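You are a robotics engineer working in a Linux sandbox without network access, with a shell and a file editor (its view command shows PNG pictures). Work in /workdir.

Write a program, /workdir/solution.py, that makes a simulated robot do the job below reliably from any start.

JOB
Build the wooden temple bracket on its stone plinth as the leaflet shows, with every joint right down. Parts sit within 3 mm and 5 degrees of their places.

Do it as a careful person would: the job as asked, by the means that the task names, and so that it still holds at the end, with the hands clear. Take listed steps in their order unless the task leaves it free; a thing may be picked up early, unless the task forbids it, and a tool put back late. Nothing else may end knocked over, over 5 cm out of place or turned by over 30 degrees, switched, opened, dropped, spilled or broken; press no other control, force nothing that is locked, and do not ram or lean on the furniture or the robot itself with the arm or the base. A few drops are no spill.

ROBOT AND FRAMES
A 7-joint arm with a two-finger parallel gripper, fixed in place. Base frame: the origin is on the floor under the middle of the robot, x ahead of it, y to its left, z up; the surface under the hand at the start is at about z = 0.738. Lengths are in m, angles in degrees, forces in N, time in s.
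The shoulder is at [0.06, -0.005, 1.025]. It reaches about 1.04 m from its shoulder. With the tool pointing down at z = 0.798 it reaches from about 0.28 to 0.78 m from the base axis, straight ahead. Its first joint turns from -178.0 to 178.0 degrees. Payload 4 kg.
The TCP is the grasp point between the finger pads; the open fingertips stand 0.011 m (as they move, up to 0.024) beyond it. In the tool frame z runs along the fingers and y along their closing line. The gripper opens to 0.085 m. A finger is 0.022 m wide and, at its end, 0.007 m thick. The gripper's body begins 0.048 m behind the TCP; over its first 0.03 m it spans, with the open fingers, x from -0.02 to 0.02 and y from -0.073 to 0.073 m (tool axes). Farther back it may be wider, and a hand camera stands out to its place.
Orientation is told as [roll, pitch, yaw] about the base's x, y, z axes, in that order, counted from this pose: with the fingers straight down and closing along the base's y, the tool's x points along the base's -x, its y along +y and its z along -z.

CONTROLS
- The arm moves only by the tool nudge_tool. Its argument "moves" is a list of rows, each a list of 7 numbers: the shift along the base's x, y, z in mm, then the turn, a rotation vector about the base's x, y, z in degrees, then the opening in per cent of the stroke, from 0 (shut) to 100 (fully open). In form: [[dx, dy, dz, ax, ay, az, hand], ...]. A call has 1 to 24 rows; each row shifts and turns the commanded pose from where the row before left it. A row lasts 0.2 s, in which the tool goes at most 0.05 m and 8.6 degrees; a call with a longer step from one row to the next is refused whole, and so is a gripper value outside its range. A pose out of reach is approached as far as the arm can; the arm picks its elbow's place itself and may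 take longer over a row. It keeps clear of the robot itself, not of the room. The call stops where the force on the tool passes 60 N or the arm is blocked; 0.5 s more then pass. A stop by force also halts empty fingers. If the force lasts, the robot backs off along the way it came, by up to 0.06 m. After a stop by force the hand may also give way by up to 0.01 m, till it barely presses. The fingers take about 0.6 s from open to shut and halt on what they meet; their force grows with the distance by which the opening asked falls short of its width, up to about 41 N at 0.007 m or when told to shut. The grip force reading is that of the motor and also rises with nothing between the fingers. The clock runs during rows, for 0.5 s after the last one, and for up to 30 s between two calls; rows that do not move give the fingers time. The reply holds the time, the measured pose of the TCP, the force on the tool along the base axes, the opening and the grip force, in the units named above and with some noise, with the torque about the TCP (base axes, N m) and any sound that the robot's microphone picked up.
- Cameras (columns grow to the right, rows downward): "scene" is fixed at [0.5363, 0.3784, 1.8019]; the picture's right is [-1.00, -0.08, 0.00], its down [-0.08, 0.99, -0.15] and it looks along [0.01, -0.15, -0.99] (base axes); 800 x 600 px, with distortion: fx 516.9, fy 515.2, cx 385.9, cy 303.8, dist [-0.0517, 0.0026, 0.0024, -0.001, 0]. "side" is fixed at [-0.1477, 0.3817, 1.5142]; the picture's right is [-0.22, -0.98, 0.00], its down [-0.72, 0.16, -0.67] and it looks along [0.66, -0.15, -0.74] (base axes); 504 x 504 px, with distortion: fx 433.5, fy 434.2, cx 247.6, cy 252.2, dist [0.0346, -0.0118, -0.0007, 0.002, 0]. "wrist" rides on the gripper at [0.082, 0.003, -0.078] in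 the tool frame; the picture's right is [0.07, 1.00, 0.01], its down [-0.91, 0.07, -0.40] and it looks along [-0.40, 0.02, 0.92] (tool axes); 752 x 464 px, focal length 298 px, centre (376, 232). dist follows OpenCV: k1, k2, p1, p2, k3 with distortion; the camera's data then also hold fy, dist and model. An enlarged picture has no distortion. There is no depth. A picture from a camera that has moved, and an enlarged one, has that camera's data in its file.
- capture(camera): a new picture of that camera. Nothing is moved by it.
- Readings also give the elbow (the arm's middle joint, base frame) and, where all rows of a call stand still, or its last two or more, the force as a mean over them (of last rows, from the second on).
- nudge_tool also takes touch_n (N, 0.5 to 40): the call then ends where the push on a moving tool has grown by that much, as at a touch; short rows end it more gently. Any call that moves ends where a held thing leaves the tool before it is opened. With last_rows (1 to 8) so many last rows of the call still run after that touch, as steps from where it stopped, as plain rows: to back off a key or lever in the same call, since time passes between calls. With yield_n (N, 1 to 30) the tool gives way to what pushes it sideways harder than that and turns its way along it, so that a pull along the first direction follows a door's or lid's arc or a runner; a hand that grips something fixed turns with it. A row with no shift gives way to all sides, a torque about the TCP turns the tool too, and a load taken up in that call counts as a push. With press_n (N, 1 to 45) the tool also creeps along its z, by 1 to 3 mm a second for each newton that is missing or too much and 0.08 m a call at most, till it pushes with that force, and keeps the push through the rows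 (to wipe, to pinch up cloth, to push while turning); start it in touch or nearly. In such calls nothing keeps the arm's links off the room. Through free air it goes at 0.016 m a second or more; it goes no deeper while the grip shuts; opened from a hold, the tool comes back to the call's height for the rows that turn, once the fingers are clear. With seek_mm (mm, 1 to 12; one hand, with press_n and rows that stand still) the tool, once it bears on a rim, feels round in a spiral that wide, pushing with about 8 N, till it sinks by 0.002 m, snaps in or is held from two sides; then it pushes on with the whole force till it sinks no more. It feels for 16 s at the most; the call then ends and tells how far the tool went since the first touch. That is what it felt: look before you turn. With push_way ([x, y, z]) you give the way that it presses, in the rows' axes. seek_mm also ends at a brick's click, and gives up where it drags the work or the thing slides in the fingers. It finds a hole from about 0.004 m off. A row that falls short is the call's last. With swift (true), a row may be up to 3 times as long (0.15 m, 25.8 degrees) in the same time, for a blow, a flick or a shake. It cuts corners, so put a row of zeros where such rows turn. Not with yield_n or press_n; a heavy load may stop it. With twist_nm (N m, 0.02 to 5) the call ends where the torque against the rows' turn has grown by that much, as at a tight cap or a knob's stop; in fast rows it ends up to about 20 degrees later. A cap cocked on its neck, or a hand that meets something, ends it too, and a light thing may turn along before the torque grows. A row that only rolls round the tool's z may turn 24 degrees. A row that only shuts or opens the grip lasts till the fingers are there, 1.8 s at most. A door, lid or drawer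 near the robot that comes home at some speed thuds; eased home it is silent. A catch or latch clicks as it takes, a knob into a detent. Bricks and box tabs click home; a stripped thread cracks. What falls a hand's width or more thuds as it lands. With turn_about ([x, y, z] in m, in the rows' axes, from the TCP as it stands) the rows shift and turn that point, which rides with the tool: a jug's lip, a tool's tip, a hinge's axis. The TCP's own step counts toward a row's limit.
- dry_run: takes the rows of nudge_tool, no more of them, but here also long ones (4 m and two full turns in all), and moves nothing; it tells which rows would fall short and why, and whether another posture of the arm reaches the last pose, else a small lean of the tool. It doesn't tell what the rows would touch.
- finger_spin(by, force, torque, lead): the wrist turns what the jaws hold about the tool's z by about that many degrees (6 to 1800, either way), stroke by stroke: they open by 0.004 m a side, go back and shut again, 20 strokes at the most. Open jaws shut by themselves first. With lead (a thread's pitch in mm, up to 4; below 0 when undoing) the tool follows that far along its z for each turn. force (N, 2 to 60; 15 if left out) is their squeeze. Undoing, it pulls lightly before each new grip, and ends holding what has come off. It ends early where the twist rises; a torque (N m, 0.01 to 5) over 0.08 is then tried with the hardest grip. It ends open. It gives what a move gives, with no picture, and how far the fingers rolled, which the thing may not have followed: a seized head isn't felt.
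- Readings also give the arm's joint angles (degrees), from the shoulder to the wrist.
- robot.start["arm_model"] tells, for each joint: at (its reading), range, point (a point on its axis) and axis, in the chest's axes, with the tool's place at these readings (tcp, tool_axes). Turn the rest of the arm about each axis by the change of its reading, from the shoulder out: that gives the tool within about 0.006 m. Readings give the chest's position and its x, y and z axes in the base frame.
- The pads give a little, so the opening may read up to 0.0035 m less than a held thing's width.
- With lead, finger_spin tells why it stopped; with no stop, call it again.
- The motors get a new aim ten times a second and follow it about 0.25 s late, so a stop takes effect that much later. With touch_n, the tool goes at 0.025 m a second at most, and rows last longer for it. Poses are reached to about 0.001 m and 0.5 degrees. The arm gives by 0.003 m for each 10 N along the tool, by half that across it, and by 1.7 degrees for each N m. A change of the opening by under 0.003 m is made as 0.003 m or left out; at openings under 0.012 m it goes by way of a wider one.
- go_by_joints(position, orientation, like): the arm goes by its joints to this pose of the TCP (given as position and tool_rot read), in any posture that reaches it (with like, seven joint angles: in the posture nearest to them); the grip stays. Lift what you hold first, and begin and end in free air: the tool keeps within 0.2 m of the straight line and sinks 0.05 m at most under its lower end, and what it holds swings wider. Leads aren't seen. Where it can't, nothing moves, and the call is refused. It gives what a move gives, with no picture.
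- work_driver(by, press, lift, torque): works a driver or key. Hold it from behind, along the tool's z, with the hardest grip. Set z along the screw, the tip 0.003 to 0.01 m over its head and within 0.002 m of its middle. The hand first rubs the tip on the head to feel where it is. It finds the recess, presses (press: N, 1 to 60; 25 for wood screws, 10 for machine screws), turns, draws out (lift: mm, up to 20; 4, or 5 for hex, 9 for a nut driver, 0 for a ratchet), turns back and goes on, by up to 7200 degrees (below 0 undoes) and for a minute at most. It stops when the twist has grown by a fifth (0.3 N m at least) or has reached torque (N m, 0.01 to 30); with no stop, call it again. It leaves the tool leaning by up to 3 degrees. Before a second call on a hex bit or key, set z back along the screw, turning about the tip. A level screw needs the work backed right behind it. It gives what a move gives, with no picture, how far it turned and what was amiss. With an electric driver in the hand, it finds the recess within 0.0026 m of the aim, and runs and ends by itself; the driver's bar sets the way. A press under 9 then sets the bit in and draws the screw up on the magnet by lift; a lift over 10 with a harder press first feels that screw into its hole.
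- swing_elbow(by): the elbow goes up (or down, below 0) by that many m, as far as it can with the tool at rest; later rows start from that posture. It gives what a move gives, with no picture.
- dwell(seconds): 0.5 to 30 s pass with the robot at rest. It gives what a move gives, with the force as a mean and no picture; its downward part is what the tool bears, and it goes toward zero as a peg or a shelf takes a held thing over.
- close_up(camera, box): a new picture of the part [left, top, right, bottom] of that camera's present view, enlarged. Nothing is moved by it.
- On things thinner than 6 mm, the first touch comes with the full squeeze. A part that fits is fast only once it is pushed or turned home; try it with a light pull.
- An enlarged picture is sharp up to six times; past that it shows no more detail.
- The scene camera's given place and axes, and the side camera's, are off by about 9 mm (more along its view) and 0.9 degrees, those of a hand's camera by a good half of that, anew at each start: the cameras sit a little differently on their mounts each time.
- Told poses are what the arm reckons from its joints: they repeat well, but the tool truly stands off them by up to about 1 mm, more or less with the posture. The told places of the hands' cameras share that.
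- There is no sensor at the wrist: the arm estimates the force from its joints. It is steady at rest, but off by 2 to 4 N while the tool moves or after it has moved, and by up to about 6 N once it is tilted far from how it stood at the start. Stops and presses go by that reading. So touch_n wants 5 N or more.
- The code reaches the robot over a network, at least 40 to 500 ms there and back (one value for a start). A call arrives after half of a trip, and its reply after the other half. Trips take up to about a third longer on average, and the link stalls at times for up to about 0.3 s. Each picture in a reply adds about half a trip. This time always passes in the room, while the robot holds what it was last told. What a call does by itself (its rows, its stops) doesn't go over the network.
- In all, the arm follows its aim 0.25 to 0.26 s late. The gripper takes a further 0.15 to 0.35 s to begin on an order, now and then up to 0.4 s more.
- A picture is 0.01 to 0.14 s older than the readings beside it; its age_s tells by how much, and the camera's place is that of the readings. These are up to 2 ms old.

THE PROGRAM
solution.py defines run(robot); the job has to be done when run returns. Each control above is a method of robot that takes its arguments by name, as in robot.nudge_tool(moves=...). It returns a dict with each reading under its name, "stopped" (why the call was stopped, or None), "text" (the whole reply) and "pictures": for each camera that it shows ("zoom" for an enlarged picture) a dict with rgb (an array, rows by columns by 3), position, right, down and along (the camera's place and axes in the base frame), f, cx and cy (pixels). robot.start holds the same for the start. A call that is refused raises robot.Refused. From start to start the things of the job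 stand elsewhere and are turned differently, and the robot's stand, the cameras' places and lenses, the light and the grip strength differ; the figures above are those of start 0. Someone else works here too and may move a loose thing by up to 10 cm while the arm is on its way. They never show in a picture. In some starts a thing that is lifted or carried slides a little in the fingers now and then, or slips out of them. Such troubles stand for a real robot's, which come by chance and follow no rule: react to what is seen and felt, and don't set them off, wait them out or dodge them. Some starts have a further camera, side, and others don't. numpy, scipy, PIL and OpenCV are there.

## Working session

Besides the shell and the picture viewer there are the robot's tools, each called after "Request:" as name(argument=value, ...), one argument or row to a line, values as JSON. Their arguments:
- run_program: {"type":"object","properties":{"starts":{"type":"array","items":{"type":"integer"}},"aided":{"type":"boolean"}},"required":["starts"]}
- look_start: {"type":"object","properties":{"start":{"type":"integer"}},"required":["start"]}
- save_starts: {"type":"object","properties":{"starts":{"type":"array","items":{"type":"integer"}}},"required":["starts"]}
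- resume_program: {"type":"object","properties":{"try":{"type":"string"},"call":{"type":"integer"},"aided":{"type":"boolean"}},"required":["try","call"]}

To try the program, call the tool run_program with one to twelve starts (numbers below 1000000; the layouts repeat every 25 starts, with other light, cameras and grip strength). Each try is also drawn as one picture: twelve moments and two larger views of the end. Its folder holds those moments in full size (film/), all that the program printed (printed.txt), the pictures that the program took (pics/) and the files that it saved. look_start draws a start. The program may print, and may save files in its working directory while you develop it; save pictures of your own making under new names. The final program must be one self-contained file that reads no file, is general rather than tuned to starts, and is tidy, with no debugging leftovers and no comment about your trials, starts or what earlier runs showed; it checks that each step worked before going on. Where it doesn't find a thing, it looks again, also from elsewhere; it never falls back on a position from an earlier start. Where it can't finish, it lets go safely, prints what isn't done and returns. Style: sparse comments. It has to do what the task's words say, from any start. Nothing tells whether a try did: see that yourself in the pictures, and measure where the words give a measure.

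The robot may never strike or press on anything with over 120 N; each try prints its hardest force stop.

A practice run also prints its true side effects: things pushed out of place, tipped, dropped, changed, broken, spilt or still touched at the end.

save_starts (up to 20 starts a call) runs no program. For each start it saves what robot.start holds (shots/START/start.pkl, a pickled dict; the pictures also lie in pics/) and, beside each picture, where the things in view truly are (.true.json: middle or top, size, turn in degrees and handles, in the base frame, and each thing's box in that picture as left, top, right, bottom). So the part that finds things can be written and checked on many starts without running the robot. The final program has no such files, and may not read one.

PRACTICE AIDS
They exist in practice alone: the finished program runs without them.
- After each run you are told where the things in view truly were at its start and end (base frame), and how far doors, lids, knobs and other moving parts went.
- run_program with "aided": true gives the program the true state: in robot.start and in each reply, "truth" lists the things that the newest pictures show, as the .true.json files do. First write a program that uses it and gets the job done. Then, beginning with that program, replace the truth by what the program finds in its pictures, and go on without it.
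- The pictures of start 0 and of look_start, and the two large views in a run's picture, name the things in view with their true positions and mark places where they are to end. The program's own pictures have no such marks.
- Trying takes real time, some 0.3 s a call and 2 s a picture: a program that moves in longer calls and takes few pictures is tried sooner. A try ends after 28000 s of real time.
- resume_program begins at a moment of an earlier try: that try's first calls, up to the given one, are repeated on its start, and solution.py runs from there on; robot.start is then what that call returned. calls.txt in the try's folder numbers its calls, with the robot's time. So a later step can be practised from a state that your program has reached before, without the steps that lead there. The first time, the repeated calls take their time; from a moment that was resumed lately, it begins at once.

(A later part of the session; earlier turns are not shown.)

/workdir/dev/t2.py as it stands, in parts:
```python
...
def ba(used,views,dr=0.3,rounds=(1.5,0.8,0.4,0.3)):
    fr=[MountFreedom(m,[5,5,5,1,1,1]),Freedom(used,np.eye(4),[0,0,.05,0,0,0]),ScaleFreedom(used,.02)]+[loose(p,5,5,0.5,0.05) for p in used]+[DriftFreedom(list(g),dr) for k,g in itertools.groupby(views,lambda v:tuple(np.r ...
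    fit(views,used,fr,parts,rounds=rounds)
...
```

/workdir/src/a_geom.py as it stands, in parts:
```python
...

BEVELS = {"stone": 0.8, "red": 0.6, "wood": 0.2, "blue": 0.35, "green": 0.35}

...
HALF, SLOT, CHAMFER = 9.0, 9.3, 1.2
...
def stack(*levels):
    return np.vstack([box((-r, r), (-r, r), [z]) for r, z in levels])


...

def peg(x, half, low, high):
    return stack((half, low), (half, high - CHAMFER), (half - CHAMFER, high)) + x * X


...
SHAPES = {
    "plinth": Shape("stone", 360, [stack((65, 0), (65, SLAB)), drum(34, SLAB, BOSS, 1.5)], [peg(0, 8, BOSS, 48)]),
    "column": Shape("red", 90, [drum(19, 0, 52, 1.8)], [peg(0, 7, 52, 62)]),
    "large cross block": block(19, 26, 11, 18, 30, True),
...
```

```bash
cd /workdir; python3 - <<'EOF'
s=open('dev/t2.py').read()
s=s.replace("def ba(","_ta=lib.trace_all\nlib.trace_all=lambda views,ps,*a: [t for v in views for t in _ta([v],[p for p in ps if p.kind==v.part.kind],[p for p in a[0] if p.kind!=v.part.kind],*a[1:])]\ndef ba(",1)
s=s.replace(">0.09",">0.075")
open('dev/t2.py','w').write(s)
s=open('src/a_geom.py').read()
s=s.replace("def peg(x, half, low, high):\n    return stack((half, low), (half, high - CHAMFER), (half - CHAMFER, high))","def peg(x, half, low, high):\n    return stack((half, low), (half, high - CHAMFER), (half - CHAMFER, high))").replace('"red": 0.6','"red": 0.8').replace("52, 1.8)","52, 2)").replace("BOSS, 1.5)","BOSS, 1.4)")
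open('src/a_geom.py','w').write(s)
EOF
python3 dev/t2.py
```

```text
[0.86, 0.99, 0.95, 0.97, 0.98, 0.95, 0.97, 0.95, 0.97, 0.95, 0.98] 1.0082314880347079
2.7836949825286865
mount [ -0.96   1.82 -10.63] [ 0.21  0.58 -0.79] scale 1.0246 drift [0.11 0.12 0.16]
plinth [604.73 215.41 741.38] -27.90 0.86
column [ 696.21 -145.37  740.63] 66.67 0.99
large cross block [516.39 121.53 740.68] 80.51 0.95
short blue arm [262.61 556.71 740.88] -133.52 0.97
short green arm [160.05 390.08 740.67] 131.23 0.98
grooved block [309.83 253.97 740.79] -72.13 0.95
small cross block [662.38  25.06 741.01] -102.10 0.97
long blue arm [529.05 308.19 740.72] 57.89 0.95
long green arm [409.   417.48 740.74] 50.19 0.97
blue beam [449.91 362.94 740.72] 48.44 0.95
green beam [323.35 499.23 740.9 ] 37.47 0.98
plinth
    [0. 0. 1.] [65. 65.  0.] 48 d [-0.3  -0.28 -0.  ] res 0.18
    [0. 1. 0.] [ 6.8  0.  48. ] 220 d [ 0.12  0.   -0.  ] res 0.11
    [0. 1. 0.] [ 8.   0.  46.8] 254 d [ 0.06 -0.   -0.27] res 0.05
    [0. 1. 0.] [33.5  0.  29.5] 355 d [-0.11  0.01  0.24] res 0.05
    [0. 1. 0.] [34.  0. 24.] 116 d [-0.1  -0.01  0.29] res 0.12
    [0. 1. 0.] [65.  0. 24.] 294 d [-0.06  0.    0.12] res 0.09
column
    [0. 1. 0.] [18.5  0.  51. ] 126 d [ 0.05 -0.01 -0.14] res 0.02
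    [0. 1. 0.] [19.  0.  0.] 120 d [0.01 0.   0.11] res 0.02
large cross block
    [1. 0. 0.] [ 0.   9.3 18. ] 118 d [-0.   -0.09 -0.05] res 0.15
    [1. 0. 0.] [ 0.  10.5 30. ] 178 d [-0.    0.13 -0.  ] res 0.03
short blue arm
    [0. 1. 0.] [ 9.3  0.  12. ] 45 d [-0.13  0.   -0.04] res 0.11
    [0. 1. 0.] [ 9.3  0.  22.8] 99 d [-0.07 -0.   -0.1 ] res 0.04
    [0. 1. 0.] [39.   0.  28.8] 48 d [-0.09  0.   -0.03] res 0.03
    [0. 1. 0.] [47.   0.  28.8] 48 d [ 0.1  -0.   -0.07] res 0.05
    [0. 1. 0.] [58.  0. 24.] 108 d [ 0.02  0.   -0.08] res 0.04
    [0.99 0.   0.17] [34.  9.  0.] 72 d [ 0.01  0.04 -0.08] res 0.03
    [1. 0. 0.] [ 0.   2.8 30. ] 69 d [-0.    0.03  0.08] res 0.05
    [1. 0. 0.] [ 0.  4. 24.] 48 d [-0.    0.08 -0.01] res 0.02
    [1. 0. 0.] [ 0.   4.  28.8] 93 d [0.   0.09 0.03] res 0.03
    [1. 0. 0.] [0. 9. 0.] 215 d [-0.    0.02  0.09] res 0.02
    [1. 0. 0.] [ 0.  9. 12.] 107 d [-0.    0.13 -0.28] res 0.06
grooved block
    [0. 0. 1.] [15.   9.3  0. ] 35 d [-0.08  0.01 -0.  ] res 0.03
    [1. 0. 0.] [ 0. 15. 20.] 112 d [-0.    0.05 -0.09] res 0.02
long green arm
    [0. 0. 1.] [9.3 9.  0. ] 32 d [ 0.08  0.04 -0.  ] res 0.04
    [0. 1. 0.] [78.  0. 24.] 37 d [ 0.01  0.   -0.1 ] res 0.07
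    [0. 1. 0.] [78.   0.  28.8] 32 d [-0.08 -0.    0.08] res 0.04
    [0. 1. 0.] [86.   0.  28.8] 32 d [ 0.09 -0.    0.08] res 0.06
    [0. 1. 0.] [97.  0. 24.] 71 d [-0.    0.   -0.12] res 0.02
    [0.64 0.   0.77] [86.2  9.   0. ] 36 d [-0.08  0.04  0.07] res 0.07
    [0.99 0.   0.17] [73.  9.  0.] 72 d [ 0.02  0.04 -0.1 ] res 0.06
    [1. 0. 0.] [ 0.   2.8 30. ] 45 d [0.   0.03 0.12] res 0.06
    [1. 0. 0.] [ 0.   4.  28.8] 59 d [0.   0.09 0.07] res 0.06
    [1. 0. 0.] [0. 9. 0.] 202 d [0.   0.05 0.12] res 0.04
    [1. 0. 0.] [ 0.  9. 24.] 461 d [-0.    0.05 -0.09] res 0.07
blue beam
    [0. 0. 1.] [91.3  9.   0. ] 59 d [-0.01 -0.08 -0.  ] res 0.12
    [0. 1. 0.] [71.5  0.  20. ] 82 d [ 0.07 -0.    0.11] res 0.06
    [0. 1. 0.] [91.3  0.  10. ] 85 d [-0.09  0.    0.02] res 0.12
    [0.62 0.   0.78] [102.   9.   0.] 33 d [-0.11 -0.09  0.09] res 0.05
    [1. 0. 0.] [0. 9. 0.] 307 d [-0.    0.06  0.25] res 0.07
    [1. 0. 0.] [ 0.  9. 10.] 165 d [ 0.    0.04 -0.27] res 0.09
    [1. 0. 0.] [ 0.  9. 20.] 329 d [-0.    0.05 -0.12] res 0.07
green beam
    [0. 0. 1.] [106.   9.   0.] 74 d [ 0.1  -0.09 -0.  ] res 0.08
    [0. 1. 0.] [91.3  0.   1.2] 14 d [-0.03 -0.   -0.08] res 0.09
    [0. 1. 0.] [106.   0.  20.] 71 d [ 0.04 -0.   -0.12] res 0.06
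    [0.62 0.   0.78] [102.   9.   0.] 33 d [-0.1  -0.08  0.08] res 0.05
    [1. 0. 0.] [0. 9. 0.] 199 d [0.   0.01 0.09] res 0.04
    [1. 0. 0.] [ 0.  9. 20.] 558 d [ 0.    0.13 -0.17] res 0.07
plinth
  004 [ 0.12  0.01 -0.2 ] 0.78  005 [ 0.05 -0.02 -0.24] 0.91  007 [-0.03 -0.14 -0.47] 0.79  008 [ 0.06 -0.18 -0.33] 0.92  011 [-0.13  0.09  0.19] 0.88  012 [-0.04 -0.05  0.11] 0.94  014 [-0.03 -0.17  0.21] 0.92  015 [-0.11 -0.03  0.26] 0.96
column
  021 [-0.1   0.12  0.05] 0.99  023 [ 0.03 -0.28 -0.1 ] 0.99  026 [0.1  0.16 0.18] 0.99  028 [-0.   -0.02 -0.12] 1.00
large cross block
  052 [-0.03  0.29 -0.12] 0.97  054 [-0.09 -0.15  0.14] 0.93  057 [ 0.01 -0.08 -0.12] 0.94  059 [ 0.13 -0.07  0.05] 0.97
short blue arm
  082 [-0.23  0.12 -0.05] 0.96  083 [-0.26  0.13  0.2 ] 0.99  085 [ 0.09 -0.08 -0.18] 0.98  086 [ 0.02 -0.05 -0.24] 0.99  088 [ 0.03  0.07 -0.01] 0.95  089 [-0.09  0.05  0.54] 0.99  092 [ 0.12 -0.04  0.39] 0.95  093 [ 0.18 -0.02  0.24] 0.99
short green arm
  112 [-0.03  0.05  0.04] 0.98  113 [-0.13  0.03 -0.2 ] 0.99  116 [-0.03  0.   -0.11] 0.99  117 [ 0.06 -0.03  0.1 ] 1.00  119 [-0.03 -0.1   0.1 ] 0.98  120 [-0.04 -0.07  0.39] 0.99  122 [ 0.14 -0.    0.21] 0.98  123 [-0.04 -0.    0.43] 0.99
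grooved block
  143 [-0.08 -0.08  0.1 ] 0.95  145 [ 0.06  0.18 -0.18] 0.96  147 [0.1  0.02 0.19] 0.95  149 [-0.09 -0.15 -0.03] 0.96
small cross block
  171 [-0.05  0.13  0.14] 0.95  173 [ 0.    0.08 -0.23] 0.96  176 [ 0.07 -0.07  0.01] 0.97  178 [-0.08 -0.11  0.09] 0.98
long blue arm
  199 [0.01 0.02 0.13] 0.93  200 [0.19 0.19 1.5 ] 1.00  202 [-0.01  0.03 -0.14] 0.95  203 [ 0.19 -0.7   1.28] 1.00  205 [0.09 0.17 0.22] 0.94  206 [-0.09  0.03  1.54] 1.00  208 [-0.03 -0.29  0.02] 0.91  209 [-0.28  0.49  1.71] 1.00
long green arm
  228 [ 0.04 -0.19 -0.3 ] 0.93  229 [-0.17  0.09 -0.26] 0.99  231 [ 0.1   0.08 -0.07] 0.94  232 [-0.11  0.27 -0.26] 0.98  234 [-0.2   0.28  0.39] 0.98  235 [-0.27  0.18  1.27] 1.00  237 [-0.02 -0.17  0.11] 0.98  238 [-0.21  0.6   1.94] 1.00
blue beam
  256 [0.09 0.07 0.03] 0.91  257 [-0.05  0.24  0.69] 0.99  260 [-0.11  0.12 -0.05] 0.88  261 [-0.18 -0.    0.35] 1.00  263 [-0.07  0.    0.33] 0.93  264 [ 0.01 -0.08  0.62] 1.00  266 [-0.05 -0.31 -0.12] 0.97  267 [0.   0.2  0.77] 1.00
green beam
  285 [0.72 0.06 1.26] 0.96  286 [0.09 0.09 0.3 ] 1.00  288 [-0.07 -0.07  0.1 ] 0.98  289 [-0.01 -0.22  0.59] 1.00  291 [-0.44 -0.11  0.87] 0.97  292 [ 0.09 -0.02  0.17] 1.00  295 [-0.14 -0.09  0.27] 0.99  296 [-0.14  0.17  0.98] 1.00
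```

```bash
cd /workdir && ls -la . src dev runs shots | head -100 && cat src/a_geom.py
```

```text
.:
total 44
drwxr-xr-x  8 agent agent 4096 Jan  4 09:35 .
drwxr-xr-x 22 root  root  4096 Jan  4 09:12 ..
drwxr-xr-x  2 agent agent 4096 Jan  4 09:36 dev
drwxr-xr-x  2 agent agent 4096 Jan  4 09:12 pics
drwxr-xr-x  6 agent agent 4096 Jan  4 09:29 runs
drwxr-xr-x 27 agent agent 4096 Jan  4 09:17 shots
-rw-r--r--  1 agent agent 5727 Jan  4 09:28 solution.py
drwxr-xr-x  2 agent agent 4096 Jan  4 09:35 src
drwxr-xr-x  3 agent agent 4096 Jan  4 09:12 start0

dev:
total 32
drwxr-xr-x 2 agent agent 4096 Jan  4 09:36 .
drwxr-xr-x 8 agent agent 4096 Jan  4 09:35 ..
-rw-r--r-- 1 agent agent 3284 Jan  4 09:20 base0.py
-rw-r--r-- 1 agent agent 1357 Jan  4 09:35 lib.py
-rw-r--r-- 1 agent agent  750 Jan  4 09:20 mont.py
-rw-r--r-- 1 agent agent 1036 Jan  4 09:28 prof.py
-rw-r--r-- 1 agent agent 1250 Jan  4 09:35 t1.py
-rw-r--r-- 1 agent agent 2790 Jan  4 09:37 t2.py

runs:
total 24
drwxr-xr-x 6 agent agent 4096 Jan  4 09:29 .
drwxr-xr-x 8 agent agent 4096 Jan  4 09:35 ..
drwxr-xr-x 4 agent agent 4096 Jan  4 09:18 003_start2
drwxr-xr-x 4 agent agent 4096 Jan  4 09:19 004_start11
drwxr-xr-x 4 agent agent 4096 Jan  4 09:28 005_start11
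drwxr-xr-x 4 agent agent 4096 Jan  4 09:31 006_start11

shots:
total 108
drwxr-xr-x 27 agent agent 4096 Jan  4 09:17 .
drwxr-xr-x  8 agent agent 4096 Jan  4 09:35 ..
drwxr-xr-x  3 agent agent 4096 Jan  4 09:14 0
drwxr-xr-x  3 agent agent 4096 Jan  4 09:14 1
drwxr-xr-x  3 agent agent 4096 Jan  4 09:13 10
drwxr-xr-x  3 agent agent 4096 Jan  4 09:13 11
drwxr-xr-x  3 agent agent 4096 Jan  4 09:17 12
drwxr-xr-x  3 agent agent 4096 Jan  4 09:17 13
drwxr-xr-x  3 agent agent 4096 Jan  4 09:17 14
drwxr-xr-x  3 agent agent 4096 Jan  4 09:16 15
drwxr-xr-x  3 agent agent 4096 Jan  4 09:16 16
drwxr-xr-x  3 agent agent 4096 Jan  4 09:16 17
drwxr-xr-x  3 agent agent 4096 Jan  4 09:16 18
drwxr-xr-x  3 agent agent 4096 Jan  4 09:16 19
drwxr-xr-x  3 agent agent 4096 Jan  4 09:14 2
drwxr-xr-x  3 agent agent 4096 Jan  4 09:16 20
drwxr-xr-x  3 agent agent 4096 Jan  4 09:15 21
drwxr-xr-x  3 agent agent 4096 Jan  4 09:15 22
drwxr-xr-x  3 agent agent 4096 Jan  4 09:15 23
drwxr-xr-x  3 agent agent 4096 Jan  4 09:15 24
drwxr-xr-x  3 agent agent 4096 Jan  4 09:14 3
drwxr-xr-x  3 agent agent 4096 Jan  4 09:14 4
drwxr-xr-x  3 agent agent 4096 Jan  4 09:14 5
drwxr-xr-x  3 agent agent 4096 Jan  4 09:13 6
drwxr-xr-x  3 agent agent 4096 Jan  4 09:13 7
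drwxr-xr-x  3 agent agent 4096 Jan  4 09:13 8
drwxr-xr-x  3 agent agent 4096 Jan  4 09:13 9

src:
total 36
drwxr-xr-x 2 agent agent  4096 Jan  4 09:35 .
drwxr-xr-x 8 agent agent  4096 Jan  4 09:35 ..
-rw-r--r-- 1 agent agent  9092 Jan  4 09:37 a_geom.py
-rw-r--r-- 1 agent agent 12623 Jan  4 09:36 b_fit.py
"""Builds the temple bracket on its plinth. Lengths are in mm, angles in degrees."""
import itertools

import cv2
import numpy as np
from scipy import ndimage
from scipy.spatial import ConvexHull, cKDTree
from scipy.spatial.transform import Rotation

X, Y, Z = np.eye(3)


class Trouble(Exception):
    """A step that did not work."""


def unit(v):
    return v / (np.linalg.norm(v, axis=-1, keepdims=True) + 1e-12)


def wrap(angle, period=360.0):
    return (angle + period / 2) % period - period / 2


def heading(v):
    return np.degrees(np.arctan2(v[1], v[0]))


def frame(origin=(0, 0, 0), axes=np.eye(3)):
    T = np.eye(4)
    T[:3, :3], T[:3, 3] = axes, origin
    return T


def turn(vector):
    return frame(axes=cv2.Rodrigues(np.radians(np.asarray(vector, float)))[0])


def turn_of(T):
    return Rotation.from_matrix(T[:3, :3]).as_rotvec(degrees=True)


def inverse(T):
    return frame(-T[:3, :3].T @ T[:3, 3], T[:3, :3].T)


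def apply(T, points):
    return np.asarray(points, float) @ T[:3, :3].T + T[:3, 3]


def about(point, T):
    return frame(point) @ T @ frame(-np.asarray(point))


def raised(T, height):
    return frame(height * Z) @ T


def tilt_of(T):
    return np.degrees(np.arccos(np.clip(T[2, 2], -1, 1)))


def span(reach, step):
    n = int(round(reach / step))
    return np.arange(-n, n + 1) * step


def box(xs, ys, zs):
    return np.array(list(itertools.product(xs, ys, zs)), float)


class Solids:
    """A union of convex solids."""

    def __init__(self, solids):
        self.solids = [np.asarray(s, float) for s in solids]
        self.hulls = [ConvexHull(s) for s in self.solids]
        planes = [np.unique(h.equations.round(6), axis=0) for h in self.hulls]
        self.first = np.cumsum([0] + [len(p) for p in planes[:-1]])
        self.planes = np.vstack(planes)
        self.corners = np.vstack(self.solids)
        self.low, self.high = self.corners.min(0), self.corners.max(0)
        self.middle = (self.low + self.high) / 2

    def depths(self, points):
        return points @ self.planes[:, :3].T + self.planes[:, 3]

    def distance(self, points):
        return np.maximum.reduceat(self.depths(points), self.first, axis=1).min(1)

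    def hides(self, points, eye, shrink):
        """Tells for each point whether the line from it to the eye passes through a solid."""
        rays = eye - points + 1e-9
        ends = (self.low + shrink - points) / rays, (self.high - shrink - points) / rays
        near = np.maximum(np.minimum(*ends).max(1), 0) < np.maximum(*ends).min(1)
        if near.any():
            slope = rays[near] @ self.planes[:, :3].T + 1e-12
            cut = -(self.depths(points[near]) + shrink) / slope
            enter = np.maximum.reduceat(np.where(slope < 0, cut, 0), self.first, axis=1)
            leave = np.minimum.reduceat(np.where(slope > 0, cut, 1), self.first, axis=1)
            near[near] = (enter < leave).any(1)
        return near


BEVELS = {"stone": 0.8, "red": 0.8, "wood": 0.2, "blue": 0.35, "green": 0.35}


class Shape(Solids):
    """A part's form at nominal size, with points along its edges for matching pictures."""

    def __init__(self, colour, symmetry, body, pegs=()):
        super().__init__(list(body) + list(pegs))
        self.colour, self.symmetry = colour, symmetry
        self.colours = [colour] * len(body) + ["wood"] * len(pegs)
        self.body = Solids(body)
        self.is_bar = self.high[0] > 2 * self.high[1]
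        point, way, left, right = np.concatenate([e for h in self.hulls for e in self.edges(h)], axis=1)
        ring = np.radians(np.arange(2.6, 360, 5))
        across = np.cross(way, left)
        filled = np.mean([self.distance(point + 0.05 * (np.cos(a) * left + np.sin(a) * across)) < 0
                          for a in ring], axis=0)
        real = (np.abs(filled - 0.5) > 0.01) & (filled < 0.95)
        self.points, self.ways, self.left, self.right = point[real], way[real], left[real], right[real]
        bend = (self.left * self.right).sum(1)
        self.sharp = bend < 0.8
        self.convex = filled[real] < 0.5
        bevelled = self.convex & self.sharp & (self.body.distance(self.points) < 0.01)
        bevel = (BEVELS[colour] * (1 - bend) * bevelled)[:, None]
        self.left_lip = bevel * unit(bend[:, None] * self.left - self.right)
        self.right_lip = bevel * unit(bend[:, None] * self.right - self.left)

    @staticmethod
    def edges(hull):
        normals = hull.equations[:, :3]
        for i, k in itertools.product(range(len(normals)), range(3)):
            j = hull.neighbors[i, k]
            if j > i and normals[i] @ normals[j] < 0.999:
                a, b = hull.points[np.delete(hull.simplices[i], k)]
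                length = np.linalg.norm(b - a)
                n = int(round(min(length / 2, 2.5 * length ** 0.5)))
                if length > 2.2:
                    t = (np.arange(n)[:, None] + 0.75) / (n + 0.5)
                    yield np.array(np.broadcast_arrays(a + t * (b - a), unit(b - a), normals[i], normals[j]))


HALF, SLOT, CHAMFER = 9.0, 9.3, 1.2
INNER, OUTER = 43.0, 82.0
SLAB, BOSS = 24.0, 30.0


def stack(*levels):
    return np.vstack([box((-r, r), (-r, r), [z]) for r, z in levels])


def drum(radius, low, high, fillet):
    a = np.radians(np.arange(0, 360, 10))
    rim = [(radius - fillet * (1 - np.cos(b)), high - fillet * (1 - np.sin(b))) for b in np.radians([0, 30, 60, 90])]
    return np.vstack([np.c_[r * np.cos(a), r * np.sin(a), 0 * a + z] for r, z in [(radius, low)] + rim])


def peg(x, half, low, high):
    return stack((half, low), (half, high - CHAMFER), (half - CHAMFER, high)) + x * X


def block(foot, half, waist, floor, top, crossed):
    def ear(inner, z):
        return box((inner, half) if crossed else (-half, half), (inner, half), [z])

    one = np.vstack([ear(SLOT, floor), ear(SLOT, top - CHAMFER), ear(SLOT + CHAMFER, top)])
    ears = [one * (x, y, 1) for x in ((1, -1) if crossed else (1,)) for y in (1, -1)]
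    return Shape("wood", 90 if crossed else 180, [stack((foot, 0), (half, waist), (half, floor))] + ears)


def bar(colour, height, end, notches, pegs=()):
    """Blue bars are notched from above, green ones from below."""
    mouth, back = (height, 0) if colour == "blue" else (0, height)
    lip = mouth + CHAMFER * np.sign(back - mouth)

    def cheek(x, side):
        return [(x + side * SLOT, back), (x + side * SLOT, lip), (x + side * (SLOT + CHAMFER), mouth)]

    starts = [[(-x, z) for x, z in end]] + [cheek(x, 1) for x in notches]
    stops = [cheek(x, -1) for x in notches] + [end]
    outlines = [a + b for a, b in zip(starts, stops)]
    outlines += [list(itertools.product((x - SLOT, x + SLOT), (back, height / 2))) for x in notches]
    body = [[(x, y, z) for x, z in outline for y in (-HALF, HALF)] for outline in outlines]
    return Shape(colour, 180, body, [peg(x, 4, height, height + 6) for x in pegs])


def bracket_arm(colour, half, pegs):
    end = [(half - x, z) for x, z in ((0, 24), (0, 16), (1.9, 10.7), (5.9, 5.9), (13, 1.85), (24, 0))]
    return bar(colour, 24, end, [0], pegs)


def beam(colour):
    return bar(colour, 20, [(106, 20), (106, 5), (102, 0)], [-OUTER, OUTER])


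SHAPES = {
    "plinth": Shape("stone", 360, [stack((65, 0), (65, SLAB)), drum(34, SLAB, BOSS, 1.4)], [peg(0, 8, BOSS, 48)]),
    "column": Shape("red", 90, [drum(19, 0, 52, 2)], [peg(0, 7, 52, 62)]),
    "large cross block": block(19, 26, 11, 18, 30, True),
    "small cross block": block(11.5, 15, 7, 12, 20, True),
    "grooved block": block(11.5, 15, 7, 12, 20, False),
    "short blue arm": bracket_arm("blue", 58, (-INNER, INNER)),
    "short green arm": bracket_arm("green", 58, (-INNER, 0, INNER)),
    "long blue arm": bracket_arm("blue", 97, (-OUTER, OUTER)),
    "long green arm": bracket_arm("green", 97, (-OUTER, OUTER)),
    "blue beam": beam("blue"),
    "green beam": beam("green"),
}


class Part:
    def __init__(self, kind, pose, scale):
        self.kind, self.shape, self.pose, self.scale = kind, SHAPES[kind], pose, scale
        self.quality = 0.0

    def at(self, pose):
        return Part(self.kind, pose, self.scale)

    def world(self, points):
        return apply(self.pose, np.asarray(points) * self.scale)

    def local(self, points):
        return apply(inverse(self.pose), points) / self.scale

    @property
    def centre(self):
        return self.world(self.shape.middle)

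    @property
    def corners(self):
        return self.world(self.shape.corners)

    def hides(self, points, eye):
        return self.shape.hides(self.local(points), self.local(eye), 0.15)


def fingertip(opening):
    """How far the fingertips stand beyond the TCP."""
    return np.sqrt(57 ** 2 - (opening / 2 - 5) ** 2) - 32.5


def finger_boxes(opening):
    y, tip = opening / 2, fingertip(opening)
    side = [box((-11, 11), (y, y + 7), (tip - 38, tip)),
            box((-7.5, 7.5), (y + 7, y + 13.5), (tip - 38, tip - 6.5)),
            box((-14, 14), (y, y + 22), (tip - 50, tip - 37)),
            box((-20, 20), (0, y + 33), (-70, tip - 42))]
    return side + [b * (1, -1, 1) for b in side]
```

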